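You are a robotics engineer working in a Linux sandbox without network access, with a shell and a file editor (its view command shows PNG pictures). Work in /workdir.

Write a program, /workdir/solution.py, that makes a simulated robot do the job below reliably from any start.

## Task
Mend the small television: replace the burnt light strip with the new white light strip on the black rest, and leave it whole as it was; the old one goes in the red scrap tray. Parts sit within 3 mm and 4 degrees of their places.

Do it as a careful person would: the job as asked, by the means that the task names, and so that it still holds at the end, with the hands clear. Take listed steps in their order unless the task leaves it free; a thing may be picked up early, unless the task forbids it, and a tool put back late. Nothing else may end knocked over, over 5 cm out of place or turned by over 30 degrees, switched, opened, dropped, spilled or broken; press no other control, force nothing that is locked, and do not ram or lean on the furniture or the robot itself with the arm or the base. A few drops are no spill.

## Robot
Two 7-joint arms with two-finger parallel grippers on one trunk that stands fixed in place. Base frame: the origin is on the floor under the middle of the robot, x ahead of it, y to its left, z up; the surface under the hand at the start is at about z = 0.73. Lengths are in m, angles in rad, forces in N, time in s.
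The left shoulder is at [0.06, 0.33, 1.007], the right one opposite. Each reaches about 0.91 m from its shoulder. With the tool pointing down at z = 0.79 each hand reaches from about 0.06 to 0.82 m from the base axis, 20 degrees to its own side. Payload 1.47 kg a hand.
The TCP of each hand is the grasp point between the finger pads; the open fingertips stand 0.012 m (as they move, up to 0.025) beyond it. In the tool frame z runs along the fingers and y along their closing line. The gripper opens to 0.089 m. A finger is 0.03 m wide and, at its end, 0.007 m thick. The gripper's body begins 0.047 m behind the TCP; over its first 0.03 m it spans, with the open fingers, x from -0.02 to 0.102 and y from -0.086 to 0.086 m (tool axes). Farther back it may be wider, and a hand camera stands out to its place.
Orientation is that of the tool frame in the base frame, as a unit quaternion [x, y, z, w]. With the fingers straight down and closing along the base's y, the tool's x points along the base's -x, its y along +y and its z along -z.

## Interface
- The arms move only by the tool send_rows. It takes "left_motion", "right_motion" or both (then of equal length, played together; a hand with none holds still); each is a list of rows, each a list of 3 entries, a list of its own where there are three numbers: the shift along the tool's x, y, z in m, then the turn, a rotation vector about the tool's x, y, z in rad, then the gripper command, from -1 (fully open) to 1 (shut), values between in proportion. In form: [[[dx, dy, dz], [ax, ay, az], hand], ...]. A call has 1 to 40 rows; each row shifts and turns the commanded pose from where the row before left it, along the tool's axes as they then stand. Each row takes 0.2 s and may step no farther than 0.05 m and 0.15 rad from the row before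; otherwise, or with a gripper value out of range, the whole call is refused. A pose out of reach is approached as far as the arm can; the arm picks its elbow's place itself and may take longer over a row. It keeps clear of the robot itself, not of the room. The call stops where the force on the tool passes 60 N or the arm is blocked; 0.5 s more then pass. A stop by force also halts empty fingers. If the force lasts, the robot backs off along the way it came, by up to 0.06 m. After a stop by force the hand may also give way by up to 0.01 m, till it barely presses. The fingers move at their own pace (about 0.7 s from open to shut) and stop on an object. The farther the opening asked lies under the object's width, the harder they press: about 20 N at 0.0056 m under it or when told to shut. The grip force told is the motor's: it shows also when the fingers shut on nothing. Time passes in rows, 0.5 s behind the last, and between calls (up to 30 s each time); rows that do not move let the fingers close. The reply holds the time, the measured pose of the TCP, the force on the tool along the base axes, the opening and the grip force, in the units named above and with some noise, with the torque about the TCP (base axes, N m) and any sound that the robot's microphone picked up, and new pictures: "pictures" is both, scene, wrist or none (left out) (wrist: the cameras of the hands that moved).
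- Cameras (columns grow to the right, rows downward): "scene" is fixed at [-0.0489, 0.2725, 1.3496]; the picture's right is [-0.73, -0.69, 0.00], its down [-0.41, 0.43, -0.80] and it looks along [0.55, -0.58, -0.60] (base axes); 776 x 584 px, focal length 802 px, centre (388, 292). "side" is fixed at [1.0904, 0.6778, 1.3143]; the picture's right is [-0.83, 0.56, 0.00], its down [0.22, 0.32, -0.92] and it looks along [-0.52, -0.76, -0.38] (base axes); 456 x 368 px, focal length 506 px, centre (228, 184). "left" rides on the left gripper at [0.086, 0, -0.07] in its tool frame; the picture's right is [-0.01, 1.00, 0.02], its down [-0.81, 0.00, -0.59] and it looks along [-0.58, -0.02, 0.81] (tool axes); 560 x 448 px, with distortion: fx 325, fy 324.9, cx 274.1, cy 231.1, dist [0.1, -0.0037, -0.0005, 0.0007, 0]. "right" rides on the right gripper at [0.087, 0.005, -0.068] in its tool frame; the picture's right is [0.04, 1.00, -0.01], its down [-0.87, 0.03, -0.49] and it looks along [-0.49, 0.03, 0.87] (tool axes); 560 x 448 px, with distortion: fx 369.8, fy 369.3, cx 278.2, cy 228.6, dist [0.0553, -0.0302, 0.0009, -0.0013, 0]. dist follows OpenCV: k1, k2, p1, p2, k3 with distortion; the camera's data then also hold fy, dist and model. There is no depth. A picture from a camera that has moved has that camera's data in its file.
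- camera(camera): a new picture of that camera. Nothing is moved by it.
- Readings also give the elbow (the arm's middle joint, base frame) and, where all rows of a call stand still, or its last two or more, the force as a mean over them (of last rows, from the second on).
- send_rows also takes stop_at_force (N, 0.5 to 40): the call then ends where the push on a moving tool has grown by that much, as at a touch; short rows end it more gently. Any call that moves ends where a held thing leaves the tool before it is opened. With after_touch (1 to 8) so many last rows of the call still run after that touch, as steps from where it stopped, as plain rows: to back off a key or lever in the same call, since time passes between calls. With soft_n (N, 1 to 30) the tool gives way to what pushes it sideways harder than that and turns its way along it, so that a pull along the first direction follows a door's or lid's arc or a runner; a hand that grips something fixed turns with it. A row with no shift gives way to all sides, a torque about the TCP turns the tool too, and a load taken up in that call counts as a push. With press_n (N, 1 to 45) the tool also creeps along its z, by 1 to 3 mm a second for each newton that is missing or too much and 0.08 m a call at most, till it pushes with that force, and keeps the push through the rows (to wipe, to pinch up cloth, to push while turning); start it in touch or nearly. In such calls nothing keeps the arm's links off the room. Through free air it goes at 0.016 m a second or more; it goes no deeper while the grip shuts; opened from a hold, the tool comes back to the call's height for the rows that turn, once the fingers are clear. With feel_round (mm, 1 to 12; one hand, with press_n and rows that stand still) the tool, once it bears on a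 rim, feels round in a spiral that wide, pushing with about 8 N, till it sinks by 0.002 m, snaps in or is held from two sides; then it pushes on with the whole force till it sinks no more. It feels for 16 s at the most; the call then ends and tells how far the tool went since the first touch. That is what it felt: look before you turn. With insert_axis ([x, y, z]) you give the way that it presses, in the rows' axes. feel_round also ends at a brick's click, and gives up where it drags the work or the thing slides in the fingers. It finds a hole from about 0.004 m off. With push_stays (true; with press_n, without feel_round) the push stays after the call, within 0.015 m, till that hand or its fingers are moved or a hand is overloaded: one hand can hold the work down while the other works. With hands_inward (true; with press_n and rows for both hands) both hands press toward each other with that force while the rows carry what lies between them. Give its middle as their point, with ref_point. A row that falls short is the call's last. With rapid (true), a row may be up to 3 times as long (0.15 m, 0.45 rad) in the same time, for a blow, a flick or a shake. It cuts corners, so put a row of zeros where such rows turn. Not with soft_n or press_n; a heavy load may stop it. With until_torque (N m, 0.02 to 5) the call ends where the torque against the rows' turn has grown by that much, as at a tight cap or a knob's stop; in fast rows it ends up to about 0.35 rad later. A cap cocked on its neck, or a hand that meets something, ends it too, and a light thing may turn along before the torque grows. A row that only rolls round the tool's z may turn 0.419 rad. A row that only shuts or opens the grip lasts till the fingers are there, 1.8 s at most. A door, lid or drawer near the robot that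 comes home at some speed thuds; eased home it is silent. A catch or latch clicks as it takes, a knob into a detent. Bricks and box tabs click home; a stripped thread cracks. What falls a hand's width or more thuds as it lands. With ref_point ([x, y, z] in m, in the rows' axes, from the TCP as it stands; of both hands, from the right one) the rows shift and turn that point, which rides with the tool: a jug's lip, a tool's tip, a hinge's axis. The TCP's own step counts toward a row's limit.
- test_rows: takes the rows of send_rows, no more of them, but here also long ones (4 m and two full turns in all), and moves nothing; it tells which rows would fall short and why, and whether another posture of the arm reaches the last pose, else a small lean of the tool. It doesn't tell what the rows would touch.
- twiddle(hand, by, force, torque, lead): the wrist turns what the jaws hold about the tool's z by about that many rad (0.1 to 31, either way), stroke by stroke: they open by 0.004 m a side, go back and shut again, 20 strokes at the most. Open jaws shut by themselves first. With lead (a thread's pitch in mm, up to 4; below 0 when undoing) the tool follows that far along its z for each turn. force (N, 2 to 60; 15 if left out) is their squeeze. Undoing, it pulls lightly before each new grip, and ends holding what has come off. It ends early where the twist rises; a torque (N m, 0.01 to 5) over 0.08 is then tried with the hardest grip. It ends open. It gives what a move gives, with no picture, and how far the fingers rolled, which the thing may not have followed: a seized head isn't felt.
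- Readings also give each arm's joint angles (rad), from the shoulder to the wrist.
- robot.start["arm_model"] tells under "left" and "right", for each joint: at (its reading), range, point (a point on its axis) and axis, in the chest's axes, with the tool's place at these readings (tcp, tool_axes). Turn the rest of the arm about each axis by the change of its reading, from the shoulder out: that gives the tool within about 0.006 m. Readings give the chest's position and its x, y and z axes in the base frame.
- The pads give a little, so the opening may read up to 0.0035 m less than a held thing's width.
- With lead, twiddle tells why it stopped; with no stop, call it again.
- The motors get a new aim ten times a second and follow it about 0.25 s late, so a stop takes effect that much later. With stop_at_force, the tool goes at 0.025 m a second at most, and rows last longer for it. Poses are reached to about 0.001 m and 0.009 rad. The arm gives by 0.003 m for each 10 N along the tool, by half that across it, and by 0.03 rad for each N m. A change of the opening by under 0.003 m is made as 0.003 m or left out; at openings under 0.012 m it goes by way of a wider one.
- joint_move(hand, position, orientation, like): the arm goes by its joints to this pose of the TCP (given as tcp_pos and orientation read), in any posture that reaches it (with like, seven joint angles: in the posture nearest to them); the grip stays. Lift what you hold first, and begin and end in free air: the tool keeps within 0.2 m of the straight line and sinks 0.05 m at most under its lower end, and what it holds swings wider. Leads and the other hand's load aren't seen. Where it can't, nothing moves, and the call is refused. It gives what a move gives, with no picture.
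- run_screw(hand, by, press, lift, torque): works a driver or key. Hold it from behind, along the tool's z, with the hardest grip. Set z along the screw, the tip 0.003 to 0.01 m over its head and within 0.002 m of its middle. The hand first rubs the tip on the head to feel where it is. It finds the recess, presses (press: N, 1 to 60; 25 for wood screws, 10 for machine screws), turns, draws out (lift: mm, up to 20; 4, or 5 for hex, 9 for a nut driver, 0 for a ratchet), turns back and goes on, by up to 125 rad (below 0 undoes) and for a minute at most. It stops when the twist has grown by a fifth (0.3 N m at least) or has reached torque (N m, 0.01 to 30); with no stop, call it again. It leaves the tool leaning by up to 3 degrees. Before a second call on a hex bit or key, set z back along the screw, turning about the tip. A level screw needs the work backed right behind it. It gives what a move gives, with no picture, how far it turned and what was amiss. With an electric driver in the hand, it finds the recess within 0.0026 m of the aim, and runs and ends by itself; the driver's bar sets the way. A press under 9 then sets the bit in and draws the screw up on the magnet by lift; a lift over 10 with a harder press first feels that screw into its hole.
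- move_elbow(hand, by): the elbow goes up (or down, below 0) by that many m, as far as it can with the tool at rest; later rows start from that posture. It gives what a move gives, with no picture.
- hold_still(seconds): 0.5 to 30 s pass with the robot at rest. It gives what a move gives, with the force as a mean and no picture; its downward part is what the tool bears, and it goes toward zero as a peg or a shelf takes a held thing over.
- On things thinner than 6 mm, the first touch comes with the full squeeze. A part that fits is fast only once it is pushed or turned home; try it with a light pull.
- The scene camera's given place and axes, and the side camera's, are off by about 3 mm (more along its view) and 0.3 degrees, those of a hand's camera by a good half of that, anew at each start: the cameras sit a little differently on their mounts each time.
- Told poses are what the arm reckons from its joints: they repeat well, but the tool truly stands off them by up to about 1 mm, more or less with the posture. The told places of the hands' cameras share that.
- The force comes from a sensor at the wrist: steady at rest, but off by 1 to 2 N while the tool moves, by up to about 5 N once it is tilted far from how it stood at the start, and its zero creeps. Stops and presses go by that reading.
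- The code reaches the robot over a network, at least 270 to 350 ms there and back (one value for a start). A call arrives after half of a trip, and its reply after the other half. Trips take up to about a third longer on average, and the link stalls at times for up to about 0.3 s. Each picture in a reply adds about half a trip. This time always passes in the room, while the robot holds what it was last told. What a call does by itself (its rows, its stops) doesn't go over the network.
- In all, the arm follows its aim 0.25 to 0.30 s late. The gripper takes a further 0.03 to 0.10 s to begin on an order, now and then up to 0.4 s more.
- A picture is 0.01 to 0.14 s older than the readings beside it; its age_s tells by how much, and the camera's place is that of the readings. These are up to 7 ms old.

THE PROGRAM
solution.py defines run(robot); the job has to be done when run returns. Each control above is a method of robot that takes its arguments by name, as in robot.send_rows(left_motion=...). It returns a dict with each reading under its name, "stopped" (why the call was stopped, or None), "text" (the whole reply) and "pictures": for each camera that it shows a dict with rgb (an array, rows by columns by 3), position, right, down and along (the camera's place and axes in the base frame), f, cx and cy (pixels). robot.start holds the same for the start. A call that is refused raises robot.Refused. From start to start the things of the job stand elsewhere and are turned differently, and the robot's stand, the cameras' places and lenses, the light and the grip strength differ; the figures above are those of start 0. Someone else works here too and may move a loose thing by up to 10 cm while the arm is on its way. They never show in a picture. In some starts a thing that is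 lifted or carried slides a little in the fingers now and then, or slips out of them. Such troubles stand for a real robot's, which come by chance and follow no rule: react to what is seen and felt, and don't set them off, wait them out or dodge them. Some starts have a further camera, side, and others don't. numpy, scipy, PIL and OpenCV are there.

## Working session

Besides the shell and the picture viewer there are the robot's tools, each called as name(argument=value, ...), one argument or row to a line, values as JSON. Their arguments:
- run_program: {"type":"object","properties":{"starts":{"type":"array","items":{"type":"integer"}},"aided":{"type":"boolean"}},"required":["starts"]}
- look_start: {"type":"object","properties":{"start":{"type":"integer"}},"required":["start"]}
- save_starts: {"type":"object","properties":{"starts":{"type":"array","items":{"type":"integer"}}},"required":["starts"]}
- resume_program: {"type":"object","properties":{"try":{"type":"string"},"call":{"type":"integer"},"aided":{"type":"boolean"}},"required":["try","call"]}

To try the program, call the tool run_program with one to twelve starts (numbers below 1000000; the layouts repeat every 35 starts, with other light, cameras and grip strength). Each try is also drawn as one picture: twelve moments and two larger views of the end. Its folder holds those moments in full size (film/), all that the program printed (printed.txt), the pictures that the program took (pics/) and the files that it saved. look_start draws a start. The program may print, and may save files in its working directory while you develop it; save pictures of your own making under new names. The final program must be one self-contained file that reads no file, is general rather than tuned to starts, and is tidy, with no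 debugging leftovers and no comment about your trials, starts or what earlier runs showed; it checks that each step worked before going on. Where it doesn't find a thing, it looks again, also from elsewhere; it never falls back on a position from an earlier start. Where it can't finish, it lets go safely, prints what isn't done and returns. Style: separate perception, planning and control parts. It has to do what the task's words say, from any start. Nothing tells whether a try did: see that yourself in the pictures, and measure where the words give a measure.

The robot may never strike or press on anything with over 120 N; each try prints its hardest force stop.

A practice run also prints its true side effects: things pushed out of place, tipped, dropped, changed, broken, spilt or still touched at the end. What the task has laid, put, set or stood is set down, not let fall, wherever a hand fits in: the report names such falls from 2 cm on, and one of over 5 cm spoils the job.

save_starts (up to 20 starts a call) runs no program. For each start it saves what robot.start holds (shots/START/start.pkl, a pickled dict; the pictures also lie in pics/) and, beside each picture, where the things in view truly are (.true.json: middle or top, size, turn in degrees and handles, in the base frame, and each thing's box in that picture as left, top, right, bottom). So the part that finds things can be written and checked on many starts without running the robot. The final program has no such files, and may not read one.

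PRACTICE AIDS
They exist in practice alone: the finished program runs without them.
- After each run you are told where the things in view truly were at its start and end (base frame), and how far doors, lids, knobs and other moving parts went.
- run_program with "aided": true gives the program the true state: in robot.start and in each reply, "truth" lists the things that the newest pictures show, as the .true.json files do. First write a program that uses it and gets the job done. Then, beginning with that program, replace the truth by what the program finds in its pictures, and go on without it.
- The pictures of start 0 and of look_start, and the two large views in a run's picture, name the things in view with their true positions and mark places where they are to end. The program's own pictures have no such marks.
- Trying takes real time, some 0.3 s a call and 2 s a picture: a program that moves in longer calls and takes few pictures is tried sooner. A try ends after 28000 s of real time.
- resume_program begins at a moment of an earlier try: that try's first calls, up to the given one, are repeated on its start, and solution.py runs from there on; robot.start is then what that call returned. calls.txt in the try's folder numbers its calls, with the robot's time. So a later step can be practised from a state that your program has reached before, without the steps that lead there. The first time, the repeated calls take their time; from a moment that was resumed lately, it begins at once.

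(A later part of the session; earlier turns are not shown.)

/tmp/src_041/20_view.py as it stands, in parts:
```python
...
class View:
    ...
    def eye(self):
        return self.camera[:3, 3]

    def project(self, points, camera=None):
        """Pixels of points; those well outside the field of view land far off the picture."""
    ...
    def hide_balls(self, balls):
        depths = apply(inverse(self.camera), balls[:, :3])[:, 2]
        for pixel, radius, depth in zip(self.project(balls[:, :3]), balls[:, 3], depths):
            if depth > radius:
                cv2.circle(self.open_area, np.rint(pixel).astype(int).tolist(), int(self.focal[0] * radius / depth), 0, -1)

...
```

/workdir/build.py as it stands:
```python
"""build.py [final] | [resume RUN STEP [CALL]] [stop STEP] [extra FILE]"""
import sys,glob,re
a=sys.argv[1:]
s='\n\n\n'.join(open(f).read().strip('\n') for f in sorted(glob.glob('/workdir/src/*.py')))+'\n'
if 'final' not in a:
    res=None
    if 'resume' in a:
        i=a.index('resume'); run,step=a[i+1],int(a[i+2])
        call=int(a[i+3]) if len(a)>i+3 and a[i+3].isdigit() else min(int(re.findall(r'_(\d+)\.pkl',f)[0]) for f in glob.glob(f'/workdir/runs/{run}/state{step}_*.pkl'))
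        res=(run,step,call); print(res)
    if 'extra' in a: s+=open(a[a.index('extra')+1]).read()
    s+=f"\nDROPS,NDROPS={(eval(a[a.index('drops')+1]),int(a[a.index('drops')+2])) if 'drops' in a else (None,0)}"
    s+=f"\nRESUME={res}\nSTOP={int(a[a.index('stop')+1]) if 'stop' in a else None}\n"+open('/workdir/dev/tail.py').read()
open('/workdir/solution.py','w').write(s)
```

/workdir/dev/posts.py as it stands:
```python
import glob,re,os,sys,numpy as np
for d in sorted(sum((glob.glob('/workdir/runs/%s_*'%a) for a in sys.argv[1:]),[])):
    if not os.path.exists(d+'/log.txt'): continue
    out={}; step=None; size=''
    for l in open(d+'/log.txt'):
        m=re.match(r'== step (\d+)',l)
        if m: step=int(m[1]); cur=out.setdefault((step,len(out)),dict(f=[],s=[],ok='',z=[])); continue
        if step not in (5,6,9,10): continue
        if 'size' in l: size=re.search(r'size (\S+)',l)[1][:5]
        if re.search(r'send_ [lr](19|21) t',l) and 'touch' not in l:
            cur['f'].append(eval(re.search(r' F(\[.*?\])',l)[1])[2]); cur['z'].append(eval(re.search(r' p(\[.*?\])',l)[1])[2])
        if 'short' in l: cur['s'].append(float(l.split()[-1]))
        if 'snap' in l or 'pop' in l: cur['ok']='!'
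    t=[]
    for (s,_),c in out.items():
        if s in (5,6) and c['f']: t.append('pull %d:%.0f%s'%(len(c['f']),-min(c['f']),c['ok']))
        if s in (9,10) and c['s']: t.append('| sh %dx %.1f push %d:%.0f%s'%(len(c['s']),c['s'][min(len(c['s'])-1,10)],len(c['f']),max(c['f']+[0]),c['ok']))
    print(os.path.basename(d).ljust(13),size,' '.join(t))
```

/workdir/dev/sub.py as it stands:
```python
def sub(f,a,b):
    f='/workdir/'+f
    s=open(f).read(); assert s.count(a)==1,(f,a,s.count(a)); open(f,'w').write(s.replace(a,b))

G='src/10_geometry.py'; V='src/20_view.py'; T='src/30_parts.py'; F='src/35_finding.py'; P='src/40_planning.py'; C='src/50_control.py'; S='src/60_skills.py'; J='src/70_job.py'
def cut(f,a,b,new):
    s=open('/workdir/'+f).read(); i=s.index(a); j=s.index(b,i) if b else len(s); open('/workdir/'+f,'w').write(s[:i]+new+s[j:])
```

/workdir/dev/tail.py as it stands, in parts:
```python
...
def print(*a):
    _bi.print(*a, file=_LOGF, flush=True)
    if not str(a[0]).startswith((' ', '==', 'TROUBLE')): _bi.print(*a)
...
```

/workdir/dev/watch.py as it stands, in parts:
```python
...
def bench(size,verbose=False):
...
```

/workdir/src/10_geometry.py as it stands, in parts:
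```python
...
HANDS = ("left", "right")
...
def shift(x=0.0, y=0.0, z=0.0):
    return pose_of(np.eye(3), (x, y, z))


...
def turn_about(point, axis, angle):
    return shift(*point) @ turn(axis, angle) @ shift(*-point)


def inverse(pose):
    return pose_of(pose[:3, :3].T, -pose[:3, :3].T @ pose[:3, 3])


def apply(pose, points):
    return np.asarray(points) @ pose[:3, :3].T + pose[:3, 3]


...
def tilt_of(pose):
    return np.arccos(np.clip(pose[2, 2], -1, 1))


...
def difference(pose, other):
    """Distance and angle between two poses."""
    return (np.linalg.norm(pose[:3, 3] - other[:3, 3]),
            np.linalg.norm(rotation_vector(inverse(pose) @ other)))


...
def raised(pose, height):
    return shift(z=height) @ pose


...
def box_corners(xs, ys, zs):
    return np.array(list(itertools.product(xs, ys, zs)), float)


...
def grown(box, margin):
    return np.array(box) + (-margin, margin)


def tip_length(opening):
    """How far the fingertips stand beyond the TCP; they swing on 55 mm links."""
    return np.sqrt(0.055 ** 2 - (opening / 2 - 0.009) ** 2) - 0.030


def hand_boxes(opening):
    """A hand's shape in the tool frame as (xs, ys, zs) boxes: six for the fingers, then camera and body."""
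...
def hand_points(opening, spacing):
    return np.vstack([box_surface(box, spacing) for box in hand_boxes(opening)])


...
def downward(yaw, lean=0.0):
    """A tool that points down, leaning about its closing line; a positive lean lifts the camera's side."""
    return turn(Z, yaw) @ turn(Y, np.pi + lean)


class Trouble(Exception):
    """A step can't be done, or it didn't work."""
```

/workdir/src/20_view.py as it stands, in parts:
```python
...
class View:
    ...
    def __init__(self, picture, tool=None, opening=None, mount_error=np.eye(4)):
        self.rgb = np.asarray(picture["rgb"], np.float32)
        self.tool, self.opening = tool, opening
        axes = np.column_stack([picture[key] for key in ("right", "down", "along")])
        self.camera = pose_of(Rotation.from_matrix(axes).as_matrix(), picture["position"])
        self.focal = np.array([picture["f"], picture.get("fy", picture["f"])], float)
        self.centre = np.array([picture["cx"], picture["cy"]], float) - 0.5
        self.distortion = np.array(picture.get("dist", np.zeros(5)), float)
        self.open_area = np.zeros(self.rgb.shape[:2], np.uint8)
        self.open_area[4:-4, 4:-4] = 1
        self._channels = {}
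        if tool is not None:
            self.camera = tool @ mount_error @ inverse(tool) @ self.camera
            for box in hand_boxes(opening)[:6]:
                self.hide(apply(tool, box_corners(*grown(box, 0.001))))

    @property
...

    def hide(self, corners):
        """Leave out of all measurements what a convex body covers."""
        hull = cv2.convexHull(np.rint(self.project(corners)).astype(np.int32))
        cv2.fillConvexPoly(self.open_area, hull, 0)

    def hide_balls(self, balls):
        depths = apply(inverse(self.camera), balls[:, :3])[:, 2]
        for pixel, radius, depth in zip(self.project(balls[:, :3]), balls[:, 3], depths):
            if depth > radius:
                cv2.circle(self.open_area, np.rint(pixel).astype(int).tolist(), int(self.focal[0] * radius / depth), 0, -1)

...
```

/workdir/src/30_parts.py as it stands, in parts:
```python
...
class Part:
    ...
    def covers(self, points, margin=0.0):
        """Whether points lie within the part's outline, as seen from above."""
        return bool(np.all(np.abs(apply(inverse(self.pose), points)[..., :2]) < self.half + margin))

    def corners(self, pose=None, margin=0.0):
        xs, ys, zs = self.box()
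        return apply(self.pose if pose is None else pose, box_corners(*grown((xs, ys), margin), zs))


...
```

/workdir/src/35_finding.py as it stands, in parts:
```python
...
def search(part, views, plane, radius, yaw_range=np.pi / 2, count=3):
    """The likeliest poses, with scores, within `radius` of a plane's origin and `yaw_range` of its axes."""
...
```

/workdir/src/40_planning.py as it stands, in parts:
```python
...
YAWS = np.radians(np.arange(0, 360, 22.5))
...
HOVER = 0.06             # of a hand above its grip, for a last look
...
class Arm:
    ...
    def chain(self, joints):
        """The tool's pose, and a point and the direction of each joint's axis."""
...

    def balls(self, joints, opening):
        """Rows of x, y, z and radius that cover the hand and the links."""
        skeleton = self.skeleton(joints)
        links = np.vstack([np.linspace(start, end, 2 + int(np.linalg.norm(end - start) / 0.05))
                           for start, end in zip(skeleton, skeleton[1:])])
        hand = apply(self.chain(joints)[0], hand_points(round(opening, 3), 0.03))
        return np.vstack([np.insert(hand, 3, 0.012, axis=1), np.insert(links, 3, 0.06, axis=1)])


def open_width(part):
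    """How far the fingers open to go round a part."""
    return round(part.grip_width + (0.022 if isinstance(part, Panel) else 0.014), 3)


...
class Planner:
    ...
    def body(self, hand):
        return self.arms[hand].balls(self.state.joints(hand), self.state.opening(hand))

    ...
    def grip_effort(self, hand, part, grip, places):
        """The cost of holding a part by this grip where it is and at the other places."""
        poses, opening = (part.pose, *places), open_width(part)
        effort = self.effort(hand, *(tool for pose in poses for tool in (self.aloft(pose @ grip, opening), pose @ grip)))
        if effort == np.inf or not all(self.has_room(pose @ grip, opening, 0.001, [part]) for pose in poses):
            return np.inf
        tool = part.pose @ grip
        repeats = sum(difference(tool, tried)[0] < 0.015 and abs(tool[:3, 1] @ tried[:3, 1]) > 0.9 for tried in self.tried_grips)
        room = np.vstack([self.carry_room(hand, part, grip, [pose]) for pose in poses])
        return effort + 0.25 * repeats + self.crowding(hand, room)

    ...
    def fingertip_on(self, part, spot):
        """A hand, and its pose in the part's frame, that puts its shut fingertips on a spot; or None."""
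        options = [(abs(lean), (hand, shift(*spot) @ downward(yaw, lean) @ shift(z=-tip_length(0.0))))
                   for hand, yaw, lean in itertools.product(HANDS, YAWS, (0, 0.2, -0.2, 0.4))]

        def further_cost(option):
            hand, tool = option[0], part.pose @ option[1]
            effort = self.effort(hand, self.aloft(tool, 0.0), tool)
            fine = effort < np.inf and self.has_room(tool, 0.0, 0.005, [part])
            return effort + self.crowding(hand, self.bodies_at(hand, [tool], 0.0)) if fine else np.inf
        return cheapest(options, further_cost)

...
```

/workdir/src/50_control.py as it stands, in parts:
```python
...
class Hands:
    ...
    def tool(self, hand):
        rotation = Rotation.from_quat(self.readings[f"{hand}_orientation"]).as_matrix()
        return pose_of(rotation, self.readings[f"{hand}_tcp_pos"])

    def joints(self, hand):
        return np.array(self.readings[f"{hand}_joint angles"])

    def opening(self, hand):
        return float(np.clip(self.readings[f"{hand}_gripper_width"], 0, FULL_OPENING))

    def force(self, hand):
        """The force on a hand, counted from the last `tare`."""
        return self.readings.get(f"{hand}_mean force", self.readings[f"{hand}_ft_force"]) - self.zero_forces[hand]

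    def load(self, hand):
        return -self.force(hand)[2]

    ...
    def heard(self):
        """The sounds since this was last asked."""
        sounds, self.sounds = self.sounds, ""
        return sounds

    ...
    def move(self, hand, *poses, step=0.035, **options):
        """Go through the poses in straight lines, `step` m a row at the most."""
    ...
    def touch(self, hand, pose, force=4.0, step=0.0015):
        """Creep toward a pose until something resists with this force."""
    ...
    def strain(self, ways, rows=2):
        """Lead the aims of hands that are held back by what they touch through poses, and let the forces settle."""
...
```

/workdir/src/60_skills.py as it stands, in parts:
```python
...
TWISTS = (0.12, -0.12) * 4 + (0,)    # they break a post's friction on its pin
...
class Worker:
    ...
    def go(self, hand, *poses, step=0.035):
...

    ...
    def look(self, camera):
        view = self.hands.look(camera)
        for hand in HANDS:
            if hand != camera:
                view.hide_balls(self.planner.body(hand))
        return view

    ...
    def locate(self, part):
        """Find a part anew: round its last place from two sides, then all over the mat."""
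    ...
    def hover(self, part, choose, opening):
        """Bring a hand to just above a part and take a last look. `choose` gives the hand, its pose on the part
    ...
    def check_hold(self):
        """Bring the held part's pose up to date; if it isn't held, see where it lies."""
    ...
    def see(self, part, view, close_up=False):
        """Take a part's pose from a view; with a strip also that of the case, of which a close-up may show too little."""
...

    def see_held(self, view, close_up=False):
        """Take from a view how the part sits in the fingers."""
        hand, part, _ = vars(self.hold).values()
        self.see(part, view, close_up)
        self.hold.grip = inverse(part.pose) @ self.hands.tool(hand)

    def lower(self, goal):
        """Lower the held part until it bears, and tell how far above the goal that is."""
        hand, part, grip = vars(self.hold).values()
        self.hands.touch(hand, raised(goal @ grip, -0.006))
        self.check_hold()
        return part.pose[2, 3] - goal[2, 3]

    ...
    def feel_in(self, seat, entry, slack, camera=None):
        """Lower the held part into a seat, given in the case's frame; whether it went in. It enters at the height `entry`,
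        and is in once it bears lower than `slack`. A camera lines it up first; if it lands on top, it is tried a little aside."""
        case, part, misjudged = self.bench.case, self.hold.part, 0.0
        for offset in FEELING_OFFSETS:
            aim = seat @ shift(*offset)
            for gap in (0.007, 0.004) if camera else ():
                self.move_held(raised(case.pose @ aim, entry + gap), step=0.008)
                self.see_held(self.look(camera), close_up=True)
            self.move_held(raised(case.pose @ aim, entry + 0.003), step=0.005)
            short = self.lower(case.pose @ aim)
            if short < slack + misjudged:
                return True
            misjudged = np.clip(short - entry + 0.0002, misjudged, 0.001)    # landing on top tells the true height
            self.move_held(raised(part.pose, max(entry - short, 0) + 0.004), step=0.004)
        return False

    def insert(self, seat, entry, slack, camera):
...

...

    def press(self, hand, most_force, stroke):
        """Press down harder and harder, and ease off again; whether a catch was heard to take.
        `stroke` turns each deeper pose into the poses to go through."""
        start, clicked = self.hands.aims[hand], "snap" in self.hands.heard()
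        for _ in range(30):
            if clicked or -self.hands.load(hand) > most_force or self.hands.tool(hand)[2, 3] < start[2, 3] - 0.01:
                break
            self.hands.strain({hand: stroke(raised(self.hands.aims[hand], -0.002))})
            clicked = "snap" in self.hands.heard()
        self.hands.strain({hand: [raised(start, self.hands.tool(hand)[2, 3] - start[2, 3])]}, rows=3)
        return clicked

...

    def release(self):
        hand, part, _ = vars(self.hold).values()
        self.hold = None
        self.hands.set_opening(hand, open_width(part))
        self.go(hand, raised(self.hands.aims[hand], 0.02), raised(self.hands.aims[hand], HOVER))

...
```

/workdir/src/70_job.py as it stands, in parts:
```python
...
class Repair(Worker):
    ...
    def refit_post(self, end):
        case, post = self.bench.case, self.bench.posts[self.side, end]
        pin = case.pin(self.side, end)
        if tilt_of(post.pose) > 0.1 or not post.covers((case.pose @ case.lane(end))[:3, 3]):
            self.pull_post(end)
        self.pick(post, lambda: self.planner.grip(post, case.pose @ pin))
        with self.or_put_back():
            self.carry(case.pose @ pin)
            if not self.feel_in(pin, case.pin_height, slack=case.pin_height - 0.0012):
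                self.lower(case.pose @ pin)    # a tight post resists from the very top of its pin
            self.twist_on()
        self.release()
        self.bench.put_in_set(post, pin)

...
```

```bash
cd /workdir && awk '/== step 9/{f=1} f' runs/053_start734/log.txt | head -50 | cut -c1-170; cat runs/058_*/printed.txt | cut -c1-200; python dev/posts.py 042 043 044 046 048 049 053
```

```text
== step 9 press on the first post: call 145 t309 cpu 30
  146 send_ r2 t311 p[0.5903, 0.0237, 0.8627] F[0.2, -0.2, -0.5] w0.0304 q3=0.29 q7=-1.09 
  147 joint r t313 p[0.6116, 0.1151, 0.8629] F[0.5, -0.1, -0.2] w0.0304 q3=0.01 q7=-1.11 
  148 send_ r2 t314 p[0.6113, 0.1149, 0.8216] F[0.3, -0.1, 0.1] w0.0304 q3=0.02 q7=-1.11 
  149 look right
     saw case [0.63  0.032 0.76 ] [12.7 -0.  -0. ] size 1.0501 n82 1.00 moved [ 0.3 -0.3 -0. ] ERR [ 1. -2. -1.] 0.7
     saw post [0.6125 0.1139 0.7323] [12.5 -0.  -0. ] size 1.0501 n38 1.00 moved [ 0.2 -0.8 -0. ] ERR [ 0.5 -2.1 -1.1] -0.5
  150 send_ r2 t316 p[0.6133, 0.1138, 0.7796] F[0.0, -0.2, 0.4] w0.0304 q3=0.02 q7=-1.11 
  151 send_ r12 t320 p[0.6133, 0.1141, 0.7617] F[0.2, -0.1, -0.1] w0.0304 q3=0.02 q7=-1.11 
  152 send_ r2 t321 p[0.6136, 0.1143, 0.7624] F[0.23, -0.03, 0.38] w0.0144 q3=0.02 q7=-1.11 
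  153 send_ r6 t323 p[0.5801, 0.0687, 0.7776] F[0.0, -0.1, -0.2] w0.0144 q3=0.02 q7=-1.12 
  154 send_ r1 t324 p[0.5813, 0.0697, 0.7752] F[-0.3, 0.1, 0.0] w0.0144 q3=0.02 q7=-1.12 
  155 send_ r11 t327 p[0.5822, 0.0702, 0.771] F[0.4, 0.0, 1.3] w0.0144 q3=0.03 q7=-1.12 ['touch']
     short post 6.1
  156 send_ r21 t332 p[0.5819, 0.0695, 0.7706] F[1.34, 0.59, 3.03] w0.0144 q3=0.05 q7=-1.11 
  157 send_ r21 t337 p[0.5821, 0.0705, 0.7701] F[-1.64, -0.98, 5.45] w0.0144 q3=0.05 q7=-1.12 
  158 send_ r21 t342 p[0.5816, 0.0704, 0.7693] F[-0.78, -0.86, 7.63] w0.0144 q3=0.03 q7=-1.12 
  159 send_ r21 t347 p[0.5813, 0.0707, 0.7688] F[-1.78, -1.45, 9.25] w0.0144 q3=0.05 q7=-1.11 
  160 send_ r21 t352 p[0.5813, 0.0706, 0.7677] F[-0.81, 0.08, 9.48] w0.0144 q3=0.05 q7=-1.12 
  161 send_ r21 t358 p[0.5811, 0.0706, 0.7631] F[-0.1, 0.01, 6.41] w0.0140 q3=0.04 q7=-1.12 
  162 send_ r21 t363 p[0.5816, 0.0709, 0.7627] F[0.22, -0.33, 8.45] w0.0140 q3=0.06 q7=-1.11 
  163 send_ r21 t368 p[0.5812, 0.0711, 0.7623] F[-1.87, -0.35, 11.42] w0.0140 q3=0.05 q7=-1.11 
  164 send_ r21 t373 p[0.5806, 0.0712, 0.7622] F[-1.29, -0.28, 12.25] w0.0140 q3=0.04 q7=-1.12 
  165 send_ r21 t378 p[0.5808, 0.0714, 0.761] F[-2.25, -2.41, 15.41] w0.0140 q3=0.06 q7=-1.11 
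  166 send_ r6 t380 p[0.5809, 0.0713, 0.7619] F[-0.64, 0.38, 3.44] w0.0140 q3=0.06 q7=-1.11 
  167 send_ r21 t386 p[0.5816, 0.07, 0.7653] F[0.12, 0.05, -0.15] w0.0140 q3=0.05 q7=-1.11 
  168 send_ r21 t391 p[0.5815, 0.0705, 0.7665] F[0.17, 0.14, -0.1] w0.0140 q3=0.04 q7=-1.12 
  169 send_ r6 t393 p[0.613, 0.1148, 0.7784] F[-0.1, 0.2, 0.7] w0.0140 q3=0.05 q7=-1.10 
  170 send_ r1 t394 p[0.6135, 0.1143, 0.7779] F[0.1, 0.2, -0.1] w0.0140 q3=0.06 q7=-1.11 
  171 send_ r15 t398 p[0.613, 0.1143, 0.7588] F[0.3, 0.1, 0.4] w0.0140 q3=0.05 q7=-1.10 ['touch']
     short post -2.9
  172 send_ r2 t399 p[0.613, 0.1143, 0.7588] F[0.19, 0.01, 0.05] w0.0289 q3=0.05 q7=-1.10 
  173 send_ r3 t401 p[0.613, 0.114, 0.8187] F[0.3, 0.4, 0.0] w0.0289 q3=0.06 q7=-1.10 
  174 look right
     saw post [0.6133 0.1097 0.7316] [12.5 -0.1  0.1] size 1.0501 n38 1.00 moved [ 0.5 -4.3 -0. ] ERR [ 1.3 -3.3 -1.7] -8.5
TROUBLE press on the first post -> the post doesn't click
Couldn't press on the first post: the post doesn't click.
  175 send_ l9 t405 p[0.358, 0.3604, 1.0585] F[-0.1, -0.5, 0.3] w0.0285 q3=-0.01 q7=0.00 
  176 send_ r2 t407 p[0.6131, 0.1141, 0.863] F[-0.1, 0.5, -0.6] w0.0289 q3=0.06 q7=-1.10 
  177 joint r t410 p[0.3581, -0.3003, 1.0579] F[0.3, 0.1, -0.2] w0.0289 q3=0.01 q7=-1.57 
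== step 9 press on the first post: call 177 t410 cpu 31
  178 joint l t413 p[0.6134, 0.1096, 0.8632] F[0.0, -0.3, 0.1] w0.0285 q3=0.01 q7=-0.19 
  179 send_ l2 t414 p[0.6133, 0.1096, 0.8216] F[-0.1, -0.5, 0.4] w0.0285 q3=0.02 q7=-0.19 
  180 look left
     saw case [0.6277 0.0349 0.7583] [12.3 -0.  -0. ] size 1.0501 n99 1.00 moved [-2.3  2.9 -1.6] ERR [-1.3  0.9 -2.6] 0.3
     saw post [0.6111 0.1134 0.7316] [12.5 -0.1  0.1] size 1.0501 n38 1.00 moved [-2.3  3.7  0. ] ERR [-0.9  0.4 -1.7] -8.5
  181 send_ l2 t416 p[0.6112, 0.1132, 0.7789] F[0.1, -0.5, 0.4] w0.0285 q3=0.02 q7=-0.19 
  182 send_ l12 t420 p[0.6114, 0.1136, 0.7615] F[-0.1, -0.4, 0.3] w0.0285 q3=0.01 q7=-0.18 
  183 send_ l2 t421 p[0.6114, 0.1136, 0.7614] F[-0.08, -0.31, 0.36] w0.0144 q3=0.01 q7=-0.18 
  184 send_ l6 t424 p[0.5787, 0.0726, 0.7754] F[-0.4, -0.6, 0.4] w0.0144 q3=0.03 q7=-0.09 
a [0.5822 0.0703 0.771 ] [0.4 0.  1.3] 0.0144  [([0.581, 0.072, 0.752], 0, [0.742, 0.762])]
f [0.5851 0.0707 0.7944] [ 0.1 -0.6 -0.2] 0.0  [([0.581, 0.072, 0.752], 1, [0.743, 0.762])]
g [0.586  0.0716 0.7858] [0.2 0.1 1.3] 0.0  [([0.581, 0.072, 0.752], 2, [0.742, 0.762])]
h0 [-0.1 -0.7 -1.8] [0.5853 0.0713 0.7856] [ 0.2 -0.   3.3] 0.0  
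h1 [-0.8 -0.4 -3.2] [0.5866 0.071  0.785 ] [0.5 0.1 5.1] 0.0  [([0.582, 0.072, 0.751], 4, [0.741, 0.761])]
h2 [-0.5 -0.9 -4.6] [0.5854 0.0719 0.7844] [0.5 0.2 6.1] 0.0  
h3 [-1.3 -1.5 -6.2] [0.5865 0.0718 0.784 ] [0.6 0.4 8.4] 0.0  [([0.582, 0.073, 0.75], 5, [0.74, 0.761])]
h4 [-2.6 -2.3 -7.8] [0.5869 0.0719 0.7836] [ 1.1  0.4 10.4] 0.0  
h5 [-3.  -2.  -9.8] [0.5858 0.0708 0.7836] [ 1.4  0.4 11.8] 0.0  [([0.581, 0.072, 0.75], 4, [0.74, 0.76])]
h6 [ -3.6  -2.8 -11.3] [0.5859 0.0719 0.7831] [ 1.4  0.7 13.8] 0.0  
h7 [ -4.3  -3.7 -13.1] [0.5861 0.072  0.7829] [ 1.9  1.7 15.5] 0.0  [([0.581, 0.073, 0.75], 8, [0.739, 0.76])]
h8 [ -5.   -4.7 -14.8] [0.5861 0.0721 0.7826] [ 2.   1.8 17.8] 0.0  
h9 [ -6.4  -2.2 -15.5] [0.5867 0.0685 0.7813] [ 2.5 -0.  18.3] 0.0  [([0.581, 0.071, 0.748], 10, [0.737, 0.76])]
h10 [ -6.8  -3.  -17. ] [0.5856 0.0721 0.7808] [ 3.3  0.1 20. ] 0.0  
h11 [ -6.8  -4.1 -18.9] [0.5852 0.0723 0.7807] [ 3.5  1.5 20.9] 0.0  [([0.58, 0.073, 0.748], 10, [0.736, 0.759])]
h12 [ -6.6  -6.1 -20.2] [0.585  0.0732 0.78  ] [ 2.7  2.3 22.9] 0.0  
h13 [ -6.9  -5.3 -19.3] [0.5857 0.0702 0.7771] [ 1.9  3.1 24.3] 0.0 snap [([0.58, 0.071, 0.745], 0, [0.735, 0.754])]
i [0.5853 0.0716 0.8251] [0.2 0.2 0.2] 0.0  [([0.58, 0.071, 0.745], 0, [0.735, 0.754])]
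042_start38   1.079 pull 1:-0! pull 1:-2!
042_start43   0.930 pull 1:-0! pull 2:4! pull 1:-0
042_start48   1.033 pull 2:4! pull 1:0 pull 2:4! | sh 5x -0.1 push 14:13 | sh 3x 4.5 push 4:3! | sh 1x 3.6 push 3:3!
042_start51   1.004 pull 2:3! pull 1:-1! | sh 2x 3.9 push 4:3! | sh 2x 3.6 push 4:5!
042_start52   0.996 pull 3:5! pull 1:-0 pull 2:5! pull 1:-0 | sh 1x 5.6 push 7:10! | sh 4x 0.3 push 20:13 | sh 2x -0.5 push 20:13 | sh 11x 0.2 push 20:13 | sh 5x 0.2 push 20:13 | sh 2x 0.1 push 20:13
042_start54   1.019 pull 1:-0! pull 1:0! pull 1:-0 | sh 1x 3.9 push 2:0! | sh 1x 5.0 push 2:1!
042_start55    
042_start56   0.953 pull 3:4! pull 3:4!
043_start52   0.996 | sh 11x 0.2 push 1:0 | sh 5x 6.2 push 6:13
044_start52   0.996 | sh 7x 6.6 push 10:17!
046_start51   1.003 pull 2:2! pull 1:-2! | sh 1x 4.2 push 3:3! | sh 1x 4.1 push 3:3!
046_start52   0.996 pull 2:5! pull 2:5! | sh 1x 5.6 push 7:10! | sh 11x 6.7 push 10:17!
046_start55   0.966 pull 3:2! pull 2:2! | sh 1x 4.9 push 3:5! | sh 3x 4.4 push 4:6!
046_start57   0.946 pull 1:-0! pull 1:-0! | sh 1x 2.7 push 2:0! | sh 1x 1.1 push 0:0!
046_start58   1.085 pull 1:-2! pull 1:0! | sh 1x 4.0 push 3:3! | sh 1x 3.4 push 2:3!
046_start60   1.057 pull 1:0! pull 1:0! | sh 1x -0.9 push 0:0! | sh 1x 2.5 push 2:0!
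046_start61   0.952 pull 2:4! pull 2:4! | sh 11x 7.9 push 9:17! | sh 11x 7.1 push 9:16!
046_start62   0.983 pull 1:-0! pull 1:-1! | sh 1x -1.3 push 0:0! | sh 1x 2.6 push 2:1!
046_start64   0.954 pull 1:-1! pull 1:-1!
046_start66   0.926 pull 1:-1! pull 1:-1! | sh 1x 4.9 push 3:3! | sh 1x 4.7 push 3:4!
046_start68   1.018 pull 3:4! pull 3:4! | sh 1x 5.5 push 6:10! | sh 11x 6.6 push 9:16!
046_start69   1.038 pull 2:5! pull 2:5! | sh 1x 5.4 push 3:3! | sh 1x 4.3 push 3:4!
048_start64   0.954 pull 1:-1! pull 1:-3! | sh 1x 4.9 push 3:5! | sh 9x 5.4 push 3:4!
048_start75   1.036 pull 1:-0! pull 1:-0!
048_start76   1.045 pull 1:-3! pull 1:-2! | sh 1x 5.7 push 4:7! | sh 8x -1.5 push 9:13 | sh 11x 7.2 push 7:14!
048_start77   0.980 pull 1:-0! pull 1:-0! | sh 1x 3.1 push 2:0! | sh 1x 2.9 push 2:1!
048_start78   0.937 pull 1:-0! pull 1:-0! | sh 1x 1.8 push 1:0! | sh 1x 2.9 push 2:0!
048_start81   0.985 pull 1:-0! pull 1:0! | sh 1x 4.2 push 3:3! | sh 1x 3.8 push 3:3!
048_start86   1.009 pull 1:0! pull 1:-0! | sh 1x 4.6 push 3:3! | sh 1x 4.2 push 3:3!
048_start87   1.004 pull 2:3! pull 3:4! | sh 1x 4.6 push 3:3! | sh 1x 4.9 push 3:3!
048_start88   0.993 pull 1:-3! pull 1:-0! | sh 1x 4.9 push 5:7! | sh 1x 4.3 push 3:3!
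048_start89   1.028 pull 1:-3! pull 1:-3! | sh 1x 5.5 push 5:8! | sh 2x -0.6 push 20:38 | sh 1x 5.1 push 4:5!
048_start90   0.977 pull 1:-1! pull 1:0! | sh 1x 4.6 push 3:3! | sh 1x 0.2 push 0:0!
048_start91   0.953 pull 3:3! pull 4:3! | sh 1x 5.2 push 4:5! | sh 1x 4.6 push 3:4!
049_start110  1.037 pull 1:-3! pull 1:-2! | sh 4x 5.9 push 6:11! | sh 1x 5.8 push 8:12!
049_start111  1.030 pull 1:-0! pull 1:0! | sh 1x 3.5 push 2:2! | sh 1x 3.6 push 2:0!
049_start145  1.038 pull 1:-0! pull 1:-0! | sh 1x 2.9 push 2:0! | sh 1x 2.0 push 1:0!
049_start146  1.041 pull 1:-3! pull 1:-3! | sh 1x 5.8 push 5:10! | sh 1x 4.7 push 5:8!
049_start62   0.981 pull 1:-1! pull 1:-1! | sh 1x -0.4 push 0:0! | sh 1x -0.5 push 0:0!
049_start75   1.037 pull 1:-0! pull 1:-0! | sh 1x 4.0 push 2:0! | sh 1x 2.4 push 2:0!
049_start76   1.041 pull 1:-2! pull 1:-1! | sh 1x 5.7 push 4:7! | sh 1x 6.0 push 8:12!
049_start89   1.027 pull 1:-3! pull 1:-1! | sh 1x 5.4 push 5:8! | sh 1x 5.3 push 4:6!
053_start710  1.058 pull 1:-2! pull 1:-1! | sh 1x 5.3 push 3:3! | sh 1x 4.7 push 3:3!
053_start717  1.000 pull 1:-1! pull 1:-0! | sh 1x 4.7 push 2:2! | sh 1x -0.2 push 0:0!
053_start724  0.968 pull 2:6! pull 2:5! | sh 11x 6.5 push 11:18! | sh 11x 6.3 push 9:17!
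053_start725  1.056 pull 1:-0! pull 1:-0! | sh 1x 3.7 push 3:3! | sh 1x 2.9 push 2:0!
053_start732  0.992 pull 1:-0! pull 1:-3! | sh 1x 4.6 push 2:1! | sh 1x 5.0 push 3:5!
053_start734  1.050 pull 2:5! pull 2:5! | sh 2x -2.9 push 12:15 | sh 12x 6.6 push 12:17
```

```bash
cd /workdir && cat > /tmp/seq.py <<'E'
import glob,re,os,sys,numpy as np
for d in sorted(sum((glob.glob('/workdir/runs/%s_*'%a) for a in sys.argv[1:]),[])):
    if not os.path.exists(d+'/log.txt'): continue
    step=None; seqs=[]; lastz=None
    for l in open(d+'/log.txt'):
        m=re.match(r'== step (\d+)',l)
        if m: step=int(m[1]); cur=[]; seqs.append(cur); continue
        if step not in (9,10): continue
        if 'touch' in l: z0=eval(re.search(r' p(\[.*?\])',l)[1])[2]
        if 'short' in l: sh=float(l.split()[-1])
        if re.search(r'send_ [lr](19|21) t',l) and 'touch' not in l:
            f=eval(re.search(r' F(\[.*?\])',l)[1])[2]; z=eval(re.search(r' p(\[.*?\])',l)[1])[2]
            if not cur: cur.append('sh %.1f'%sh)
            cur.append('%.1f@%.1f%s'%(f,1000*(z0-z),'!' if 'snap' in l else ''))
    for s in seqs:
        if len(s)>5: print(os.path.basename(d).ljust(13),' '.join(s[:16]))
E
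python /tmp/seq.py 042 043 044 046 048 049 053
```

```text
Traceback (most recent call last):
  File "/tmp/seq.py", line 13, in <module>
    if not cur: cur.append('sh %.1f'%sh)
                                     ^^
NameError: name 'sh' is not defined. Did you mean: 's'?
```

```bash
cd /workdir && sed -i 's/lastz=None/sh=-9; z0=0/' /tmp/seq.py && python /tmp/seq.py 042 043 044 046 048 049 053
```

```text
042_start48   sh -9.0 -0.1@-778.9 -0.1@-59.4 1.6@2.3 1.2@4.2 1.8@5.7 4.6@5.9 8.8@6.0 11.4@6.0 11.7@6.2 12.0@6.5 11.7@6.9 12.9@7.1 1.3@3.1 1.3@1.7
042_start52   sh 5.6 3.6@0.1 4.9@0.7 6.5@1.2 8.2@1.4 9.2@2.6 10.4@3.2 9.3@5.6!
042_start52   sh 6.4 3.7@0.3 4.7@0.7 6.4@1.1 9.2@1.4 10.5@1.6 13.1@2.3 12.2@2.1 12.3@2.2 11.9@2.1 12.3@2.2 12.2@2.2 11.9@2.2 12.0@2.0 11.7@2.0 11.7@2.0
042_start52   sh 6.2 3.6@0.4 4.3@1.0 7.2@1.6 8.8@1.9 10.1@1.9 13.0@2.2 12.6@2.2 11.4@2.1 11.6@2.1 11.9@2.1 11.5@2.1 11.6@2.1 12.0@2.1 11.6@2.4 11.3@2.4
042_start52   sh 6.0 3.7@0.4 4.8@0.5 7.2@1.3 10.1@1.6 10.2@1.7 13.0@2.0 11.5@1.9 11.5@1.9 11.8@1.9 11.4@1.9 11.4@1.9 11.7@2.0 11.5@1.9 11.4@2.0 11.9@2.0
042_start52   sh 6.1 3.9@0.3 4.6@0.6 6.8@1.3 9.8@1.5 10.3@1.7 12.9@2.0 11.9@1.9 11.2@2.1 11.3@2.1 11.7@2.1 11.5@2.1 11.5@2.1 11.2@2.1 11.3@2.1 11.8@2.1
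042_start52   sh 5.7 3.8@0.3 4.1@1.3 7.2@1.7 9.6@1.9 11.3@2.1 12.9@2.3 11.9@2.2 11.8@2.2 12.0@2.2 11.8@2.2 12.2@2.2 11.7@2.2 13.1@3.7 12.1@3.7 12.9@3.9
043_start52   sh 6.2 3.8@0.4 4.0@1.0 6.4@1.2 9.2@1.5 10.7@1.7 12.6@2.2
044_start52   sh 6.6 3.9@0.6 4.6@1.1 6.7@1.4 9.5@1.8 11.1@1.9 13.0@2.3 14.5@3.7 14.7@3.9 17.3@4.3 16.0@7.5!
046_start52   sh 5.6 2.6@0.2 4.6@0.8 6.1@1.2 8.4@1.7 9.3@2.8 10.4@3.3 9.6@5.2!
046_start52   sh 6.7 3.9@0.5 4.8@1.3 7.0@1.5 10.1@1.9 10.3@1.9 13.2@2.3 13.8@3.8 14.9@4.2 17.0@4.5 15.1@7.7!
046_start61   sh 7.9 3.6@0.5 5.2@1.1 7.4@1.6 10.8@2.1 12.6@2.4 13.8@3.6 14.4@3.9 16.9@4.5 14.4@7.5!
046_start61   sh 7.1 3.7@0.7 5.0@1.1 7.2@1.8 10.0@2.1 11.8@2.3 13.2@2.6 14.9@4.0 15.6@4.3 14.2@7.2!
046_start68   sh 5.5 2.6@0.4 6.1@1.3 7.7@1.6 8.3@2.8 10.1@3.6 9.0@6.3!
046_start68   sh 6.6 2.8@0.9 4.2@1.3 7.5@1.8 9.4@2.1 11.1@2.3 12.9@3.4 13.7@3.8 16.0@4.1 14.1@7.6!
048_start76   sh 6.2 3.6@0.5 5.5@1.1 8.8@1.8 10.3@2.1 10.4@3.8 13.0@4.8 11.3@7.6 0.1@3.5 0.2@2.3
048_start76   sh 7.2 4.2@0.7 5.6@1.1 8.7@1.6 10.7@2.3 9.7@3.8 13.9@5.0 9.6@8.5!
048_start88   sh 4.9 3.7@0.2 5.5@0.7 6.7@2.2 7.1@2.7 5.9@5.6!
048_start89   sh 5.5 3.9@0.6 5.3@1.1 6.5@2.6 7.9@3.6 6.5@6.5!
048_start89   sh 5.0 3.6@0.7 4.4@1.1 4.1@3.9 4.8@4.8 6.0@6.1 9.5@6.0 10.5@6.0 13.6@6.1 16.4@6.0 17.9@6.0 19.8@6.1 22.4@6.1 25.1@6.2 26.6@6.1 30.1@6.2
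049_start110  sh 5.9 3.9@0.5 4.7@0.6 8.0@1.3 7.5@2.9 10.8@3.3 7.3@6.2!
049_start110  sh 5.8 3.1@0.5 4.5@1.0 8.0@1.5 8.8@1.9 10.9@2.8 11.9@3.6 11.5@3.8 10.2@7.2!
049_start146  sh 5.8 2.7@0.9 7.3@1.7 7.6@2.8 9.9@3.9 9.2@6.7!
049_start146  sh 4.7 2.8@0.2 7.4@0.8 6.5@2.3 7.2@4.0 7.5@5.6!
049_start76   sh 6.0 2.6@0.7 6.5@1.6 9.7@2.1 10.4@2.0 12.4@3.9 10.3@6.7 11.6@7.1 9.6@10.1!
049_start89   sh 5.4 3.6@0.6 4.9@1.1 5.2@2.6 7.7@4.0 5.8@7.0!
053_start724  sh 6.5 3.9@0.6 5.3@1.0 8.8@1.7 9.6@1.9 13.4@2.2 13.5@3.8 15.1@4.1 17.8@4.5 16.0@7.3 18.3@7.8 16.7@10.5!
053_start724  sh 6.3 4.6@0.3 5.5@0.7 8.3@1.3 11.4@1.7 12.1@1.8 13.7@3.5 13.8@3.8 16.5@4.6 11.7@9.7!
053_start734  sh 6.1 3.0@0.4 5.5@0.9 7.6@1.7 9.2@2.2 9.5@3.3 6.4@7.9 8.4@8.3 11.4@8.7 12.2@8.8 15.4@10.0 -0.1@5.7 -0.1@4.5
053_start734  sh 6.6 3.3@0.5 4.9@0.9 6.8@1.9 8.0@2.9 9.8@3.7 11.1@4.5 13.1@5.4 14.6@6.6 13.5@7.7 12.9@9.8 16.7@10.1 0.3@5.2
```

```bash
cd /workdir && awk '/== step 9 press on the first post: call 177/{f=1} f' runs/053_start734/log.txt | sed -n 52,100p | cut -c1-170; ls runs/053_start734/state*
```

```text
     short post 6.6
  216 send_ l21 t477 p[0.5792, 0.0722, 0.769] F[0.84, -0.85, 3.31] w0.0144 q3=0.04 q7=-0.08 
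  217 send_ l21 t482 p[0.5795, 0.072, 0.7686] F[0.66, -0.39, 4.86] w0.0144 q3=0.05 q7=-0.08 
  218 send_ l21 t487 p[0.5804, 0.0712, 0.7676] F[-0.08, 0.36, 6.76] w0.0144 q3=0.06 q7=-0.07 
  219 send_ l21 t492 p[0.5806, 0.0716, 0.7666] F[-0.05, -0.42, 8.0] w0.0144 q3=0.03 q7=-0.09 
  220 send_ l21 t498 p[0.5812, 0.0716, 0.7658] F[-0.02, 0.0, 9.78] w0.0144 q3=0.04 q7=-0.08 
  221 send_ l21 t503 p[0.5814, 0.0712, 0.765] F[-0.88, -0.1, 11.05] w0.0144 q3=0.05 q7=-0.08 
  222 send_ l21 t508 p[0.5816, 0.0713, 0.7641] F[-0.52, 0.46, 13.06] w0.0144 q3=0.05 q7=-0.07 
  223 send_ l21 t513 p[0.5819, 0.0711, 0.7629] F[-1.32, 0.44, 14.63] w0.0144 q3=0.06 q7=-0.07 
  224 send_ l21 t518 p[0.5823, 0.071, 0.7618] F[0.73, -1.31, 13.49] w0.0140 q3=0.04 q7=-0.08 
  225 send_ l21 t523 p[0.5831, 0.0706, 0.7597] F[1.34, -1.48, 12.95] w0.0140 q3=0.05 q7=-0.08 
  226 send_ l21 t529 p[0.5839, 0.0706, 0.7594] F[-0.32, -0.66, 16.66] w0.0140 q3=0.06 q7=-0.08 
  227 send_ l6 t531 p[0.5806, 0.0718, 0.7608] F[3.38, -1.67, 1.28] w0.0140 q3=0.06 q7=-0.07 
  228 send_ l21 t536 p[0.5788, 0.073, 0.7643] F[-0.35, -0.23, 0.35] w0.0140 q3=0.04 q7=-0.09 
  229 send_ l6 t538 p[0.6118, 0.113, 0.7756] F[-0.3, -0.6, 0.0] w0.0140 q3=0.03 q7=-0.19 
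  230 send_ l1 t539 p[0.6115, 0.1137, 0.7755] F[-0.3, -0.1, -0.1] w0.0140 q3=0.02 q7=-0.18 
  231 send_ l14 t543 p[0.6122, 0.1137, 0.7579] F[-0.5, -0.1, 0.4] w0.0140 q3=0.03 q7=-0.18 ['touch']
     short post -3.4
  232 send_ l2 t545 p[0.6122, 0.1136, 0.7578] F[-0.52, -0.23, 0.14] w0.0289 q3=0.03 q7=-0.18 
  233 send_ l3 t546 p[0.6109, 0.114, 0.8173] F[-0.7, -0.3, 0.0] w0.0289 q3=0.03 q7=-0.18 
  234 look left
     MISSED post [0.6207 0.1072 0.7315] [12.5 -0.2  0.2] size 1.0501 n21 0.46 moved [ 9.6 -6.4 -0.1] ERR [-4.3  2.2  0.1] 42.5
     MISSED post [0.6206 0.1072 0.731 ] [12.5  0.  -0. ] size 1.0501 n19 0.42 moved [-0.   0.1  0. ] ERR [-4.4  2.2 -0.3] 42.5
  235 send_ l2 t549 p[0.5579, 0.1343, 0.8424] F[-0.4, -0.3, 0.3] w0.0289 q3=0.01 q7=-0.02 
  236 look left
     MISSED post [0.6112 0.1136 0.7315] [12.5 -0.2  0.2] size 1.0501 n0 0.00 moved [0. 0. 0.] ERR [-13.8   8.6   0.2] 42.5
     MISSED post [0.6243 0.105  0.731 ] [12.5 -0.  -0. ] size 1.0501 n22 0.50 moved [ 0.  0. -0.] ERR [-0.7 -0.  -0.3] 42.5
  237 send_ l1 t552 p[0.5588, 0.134, 0.8628] F[-0.6, -0.3, 0.2] w0.0289 q3=0.01 q7=-0.02 
  238 joint l t554 p[0.5771, 0.0011, 0.9661] F[-0.5, -0.3, 0.2] w0.0289 q3=-0.02 q7=1.23 
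  239 look left
     saw case [0.6243 0.036  0.7574] [12.7 -0.  -0. ] size 1.0501 n216 1.00 moved [-3.4  1.1 -1. ] ERR [-0.7  0.  -3.6] -0.3
  240 send_ l5 t557 p[0.5836, 0.0614, 0.8181] F[-0.4, -0.3, 0.4] w0.0289 q3=-0.13 q7=1.64 
  241 look left
  242 send_ l11 t561 p[0.6274, 0.1019, 0.8371] F[-0.5, -0.1, 0.0] w0.0289 q3=-0.07 q7=2.06 
  243 look left
  244 send_ l11 t566 p[0.5858, 0.06, 0.8174] F[-0.4, -0.3, -0.1] w0.0289 q3=-0.14 q7=1.64 
  245 look left
TROUBLE press on the first post -> the post doesn't click
Couldn't press on the first post: the post doesn't click.
  246 send_ l2 t568 p[0.585, 0.0606, 0.8664] F[-0.8, -0.2, -0.3] w0.0289 q3=-0.13 q7=1.60 
  247 joint l t571 p[0.3582, 0.3604, 1.0584] F[-0.5, -0.3, -0.2] w0.0289 q3=0.01 q7=1.56 
== step 9 press on the first post: call 247 t571 cpu 36
TROUBLE press on the first post -> no hand can stand the post up again
Couldn't press on the first post: no hand can stand the post up again.
== step 9 press on the first post: call 247 t571 cpu 42
TROUBLE press on the first post -> no hand can stand the post up again
Couldn't press on the first post: no hand can stand the post up again.
== step 9 press on the first post: call 247 t571 cpu 48
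TROUBLE press on the first post -> no hand can stand the post up again
runs/053_start734/state1_5.pkl
runs/053_start734/state2_5.pkl
runs/053_start734/state3_49.pkl
runs/053_start734/state4_66.pkl
runs/053_start734/state5_68.pkl
runs/053_start734/state6_85.pkl
runs/053_start734/state7_99.pkl
runs/053_start734/state8_124.pkl
runs/053_start734/state9_145.pkl
runs/053_start734/state9_177.pkl
runs/053_start734/state9_247.pkl
```

```bash
cd /workdir && cp -r src /tmp/src_before_059 && cat > /tmp/e.py <<'E'
exec(open('/workdir/dev/sub.py').read())
# 1 feel_in
sub(S,"case, part, misjudged = self.bench.case, self.hold.part, 0.0","case, part, top = self.bench.case, self.hold.part, entry")
sub(S,"aim, entry + gap)","aim, top + gap)")
sub(S,"aim, entry + 0.003)","aim, top + 0.003)")
sub(S,"if short < slack + misjudged:","if short < slack + min(top - entry, entry / 5):")
sub(S,"misjudged = np.clip(short - entry + 0.0002, misjudged, 0.001)    #","top = max(top, short + 0.0002)    #")
sub(S,"max(entry - short, 0) + 0.004","top - short + 0.004")
# 2 see_held
cut(S,"    def see_held(","    def lower(",'''    def see_held(self, view, close_up=False):
        """Take from a view how the part sits in the fingers."""
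        hand, part, grip = vars(self.hold).values()
        self.see(part, view, close_up)
        seen = inverse(part.pose) @ self.hands.tool(hand)
        if difference(seen, grip)[0] > 0.015:
            self.planner.vain_eyes.append(view.eye)
            self.check_hold()
            raise Trouble(f"the {part.name} doesn't show where the fingers took it")
        self.hold.grip = seen

''')
# 3 masks
sub(V,'''            for box in hand_boxes(opening)[:6]:
                self.hide(apply(tool, box_corners(*grown(box, 0.001))))
''','''            self.hide_boxes(tool, hand_boxes(opening)[:6], 0.001)
''')
cut(V,"    def hide(self, corners)","    def hide_balls(",'''    def depths(self, points):
        return apply(inverse(self.camera), points)[:, 2]

    def hide(self, corners):
        """Leave out of all measurements what a convex body covers."""
        ahead = corners[self.depths(corners) > 0.005]
        if len(ahead):
            cv2.fillConvexPoly(self.open_area, cv2.convexHull(np.rint(self.project(ahead)).astype(np.int32)), 0)

    def hide_boxes(self, pose, boxes, margin):
        for box in boxes:
            self.hide(apply(pose, box_corners(*grown(box, margin))))

''')
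sub(V,'''        depths = apply(inverse(self.camera), balls[:, :3])[:, 2]
        for pixel, radius, depth in zip(self.project(balls[:, :3]), balls[:, 3], depths):''','''        for pixel, radius, depth in zip(self.project(balls[:, :3]), balls[:, 3], self.depths(balls[:, :3])):''')
cut(P,"    def balls(self","\n\ndef open_width",'''    def link_balls(self, joints):
        """Rows of x, y, z and radius that cover the links."""
        skeleton = self.skeleton(joints)
        return np.insert(np.vstack([np.linspace(start, end, 2 + int(np.linalg.norm(end - start) / 0.05))
                                    for start, end in zip(skeleton, skeleton[1:])]), 3, 0.06, axis=1)

    def balls(self, joints, opening):
        """Likewise for the hand and the links."""
        hand = apply(self.chain(joints)[0], hand_points(round(opening, 3), 0.03))
        return np.vstack([np.insert(hand, 3, 0.012, axis=1), self.link_balls(joints)])

    def give(self, tool):
        """How the tool moves for each unit of length that it is pushed up: the arm gives about its shoulder."""
        out = tool[:3, 3] - self.shoulder
        return np.append(-out[:2] * out[2] / (out[:2] @ out[:2]), 1.0)
''')
sub(S,"                view.hide_balls(self.planner.body(hand))\n","""                view.hide_boxes(self.hands.tool(hand), hand_boxes(self.hands.opening(hand)), 0.004)
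                view.hide_balls(self.planner.arms[hand].link_balls(self.hands.joints(hand)))
""")
# 4 repeats
sub(P,"""        repeats = sum(difference(tool, tried)[0] < 0.015 and abs(tool[:3, 1] @ tried[:3, 1]) > 0.9 for tried in self.tried_grips)
""","""        alike = [tried for tried in self.tried_grips if difference(tool, tried)[0] < 0.015 and abs(tool[:3, 1] @ tried[:3, 1]) > 0.9]
        repeats = len(alike) + sum(difference(tool, tried)[1] < 0.06 for tried in alike)
""")
sub(P,"effort + 0.25 * repeats","effort + 0.2 * repeats")
# 5 press
cut(S,"    def press(self","    def release(",'''    def press(self, hand, most_force, steer, motions=(np.eye(4),)):
        """Press down harder and harder, and ease off again; whether a catch was heard to take.
        At each stage the hand goes as far sideways as `steer` tells, and through the `motions`."""
        aim = start = self.hands.aims[hand]
        give, clicked = self.planner.arms[hand].give(start), "snap" in self.hands.heard()
        for _ in range(30):
            if clicked or -self.hands.load(hand) > most_force or self.hands.tool(hand)[2, 3] < start[2, 3] - 0.01:
                break
            aim = shift(*steer()[:2], -0.002) @ aim
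            against_give = shift(*give[:2] * (aim[2, 3] - self.hands.tool(hand)[2, 3]))
            self.hands.strain({hand: [against_give @ motion @ aim for motion in motions]})
            clicked = "snap" in self.hands.heard()
        self.hands.strain({hand: [raised(start, self.hands.tool(hand)[2, 3] - start[2, 3])]}, rows=3)
        return clicked

    def twist_on(self):
        """Work the held post onto its pin, giving way sideways; whether it clicked."""
        hand, post, _ = vars(self.hold).values()
        twists = [turn_about(post.pose[:3, 3], Z, angle) for angle in TWISTS]
        return self.press(hand, 30.0, lambda: 0.0003 * self.hands.force(hand), twists)

    def push_home(self, part, spot):
        """Press on a spot of a part with a fingertip, which is kept from straying; whether it clicked."""
        hand, pose = self.hover(part, lambda: self.planner.fingertip_on(part, spot), 0.0)
        target = part.pose @ pose
        self.go(hand, raised(target, 0.014))
        self.hands.touch(hand, raised(target, -0.008))
        clicked = self.press(hand, 55.0, lambda: 0.6 * (target - self.hands.tool(hand))[:3, 3])
        self.hands.move(hand, raised(target, HOVER))
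        return clicked

''')
sub(P,'''that puts its shut fingertips on a spot; or None."""
        options = [(abs(lean), (hand, shift(*spot) @ downward(yaw, lean) @ shift(z=-tip_length(0.0))))
                   for hand, yaw, lean in itertools.product(HANDS, YAWS, (0, 0.2, -0.2, 0.4))]''','''with one of its shut fingers on a spot of an upright part; or None."""
        options = [(abs(lean), (hand, shift(*spot) @ downward(yaw, lean) @ shift(0, 0.0035, -tip_length(0.0))))
                   for hand, yaw, lean in itertools.product(HANDS, YAWS, (0, 0.2, -0.2, 0.4)) if tilt_of(part.pose) < 0.1]''')
sub(J,'''            self.twist_on()
        self.release()
''','''            clicked = self.twist_on()
        self.release()
        if not clicked and not self.push_home(post, post.top * Z):    # it may take more than the pads hold
            self.locate(post)
            raise Trouble("it doesn't click")
''')
E
python /tmp/e.py && python build.py resume 053_start734 9 145
```

```text
('053_start734', 9, 145)
```

resume_program(
  try="053_start734",
  call=145,
  aided=true,
)

```text
start 734: the program ran to its end; ended at 945 s after 263 calls; force stops 1, the hardest at 60 N; side effects: none; picture: runs/059_start734/film.png
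truly, at the start (base frame, m): small television case middle [0.63, 0.034, 0.741], turned -77.0 degrees; white light strip middle [0.451, 0.074, 0.738], turned 101.0 degrees; silver-framed screen middle [0.63, 0.034, 0.77], turned -77.0 degrees; scrap top [0.545, -0.265, 0.725], turned -79.0 degrees; red scrap tray middle [0.545, -0.265, 0.732], turned -79.0 degrees; black rest middle [0.449, 0.063, 0.727], turned -73.0 degrees
truly, at the end (base frame, m): small television case middle [0.629, 0.034, 0.741], turned -77.0 degrees; white light strip middle [0.591, 0.025, 0.738], turned 102.0 degrees; silver-framed screen middle [0.629, 0.034, 0.77], turned -77.0 degrees; burnt light strip middle [0.545, -0.265, 0.73], turned -79.0 degrees; scrap top [0.546, -0.265, 0.725], turned -79.0 degrees; red scrap tray middle [0.546, -0.265, 0.732], turned -79.0 degrees
Couldn't press on the second post: no hand can get at the post.
END call 408 t945 cpu 16
```

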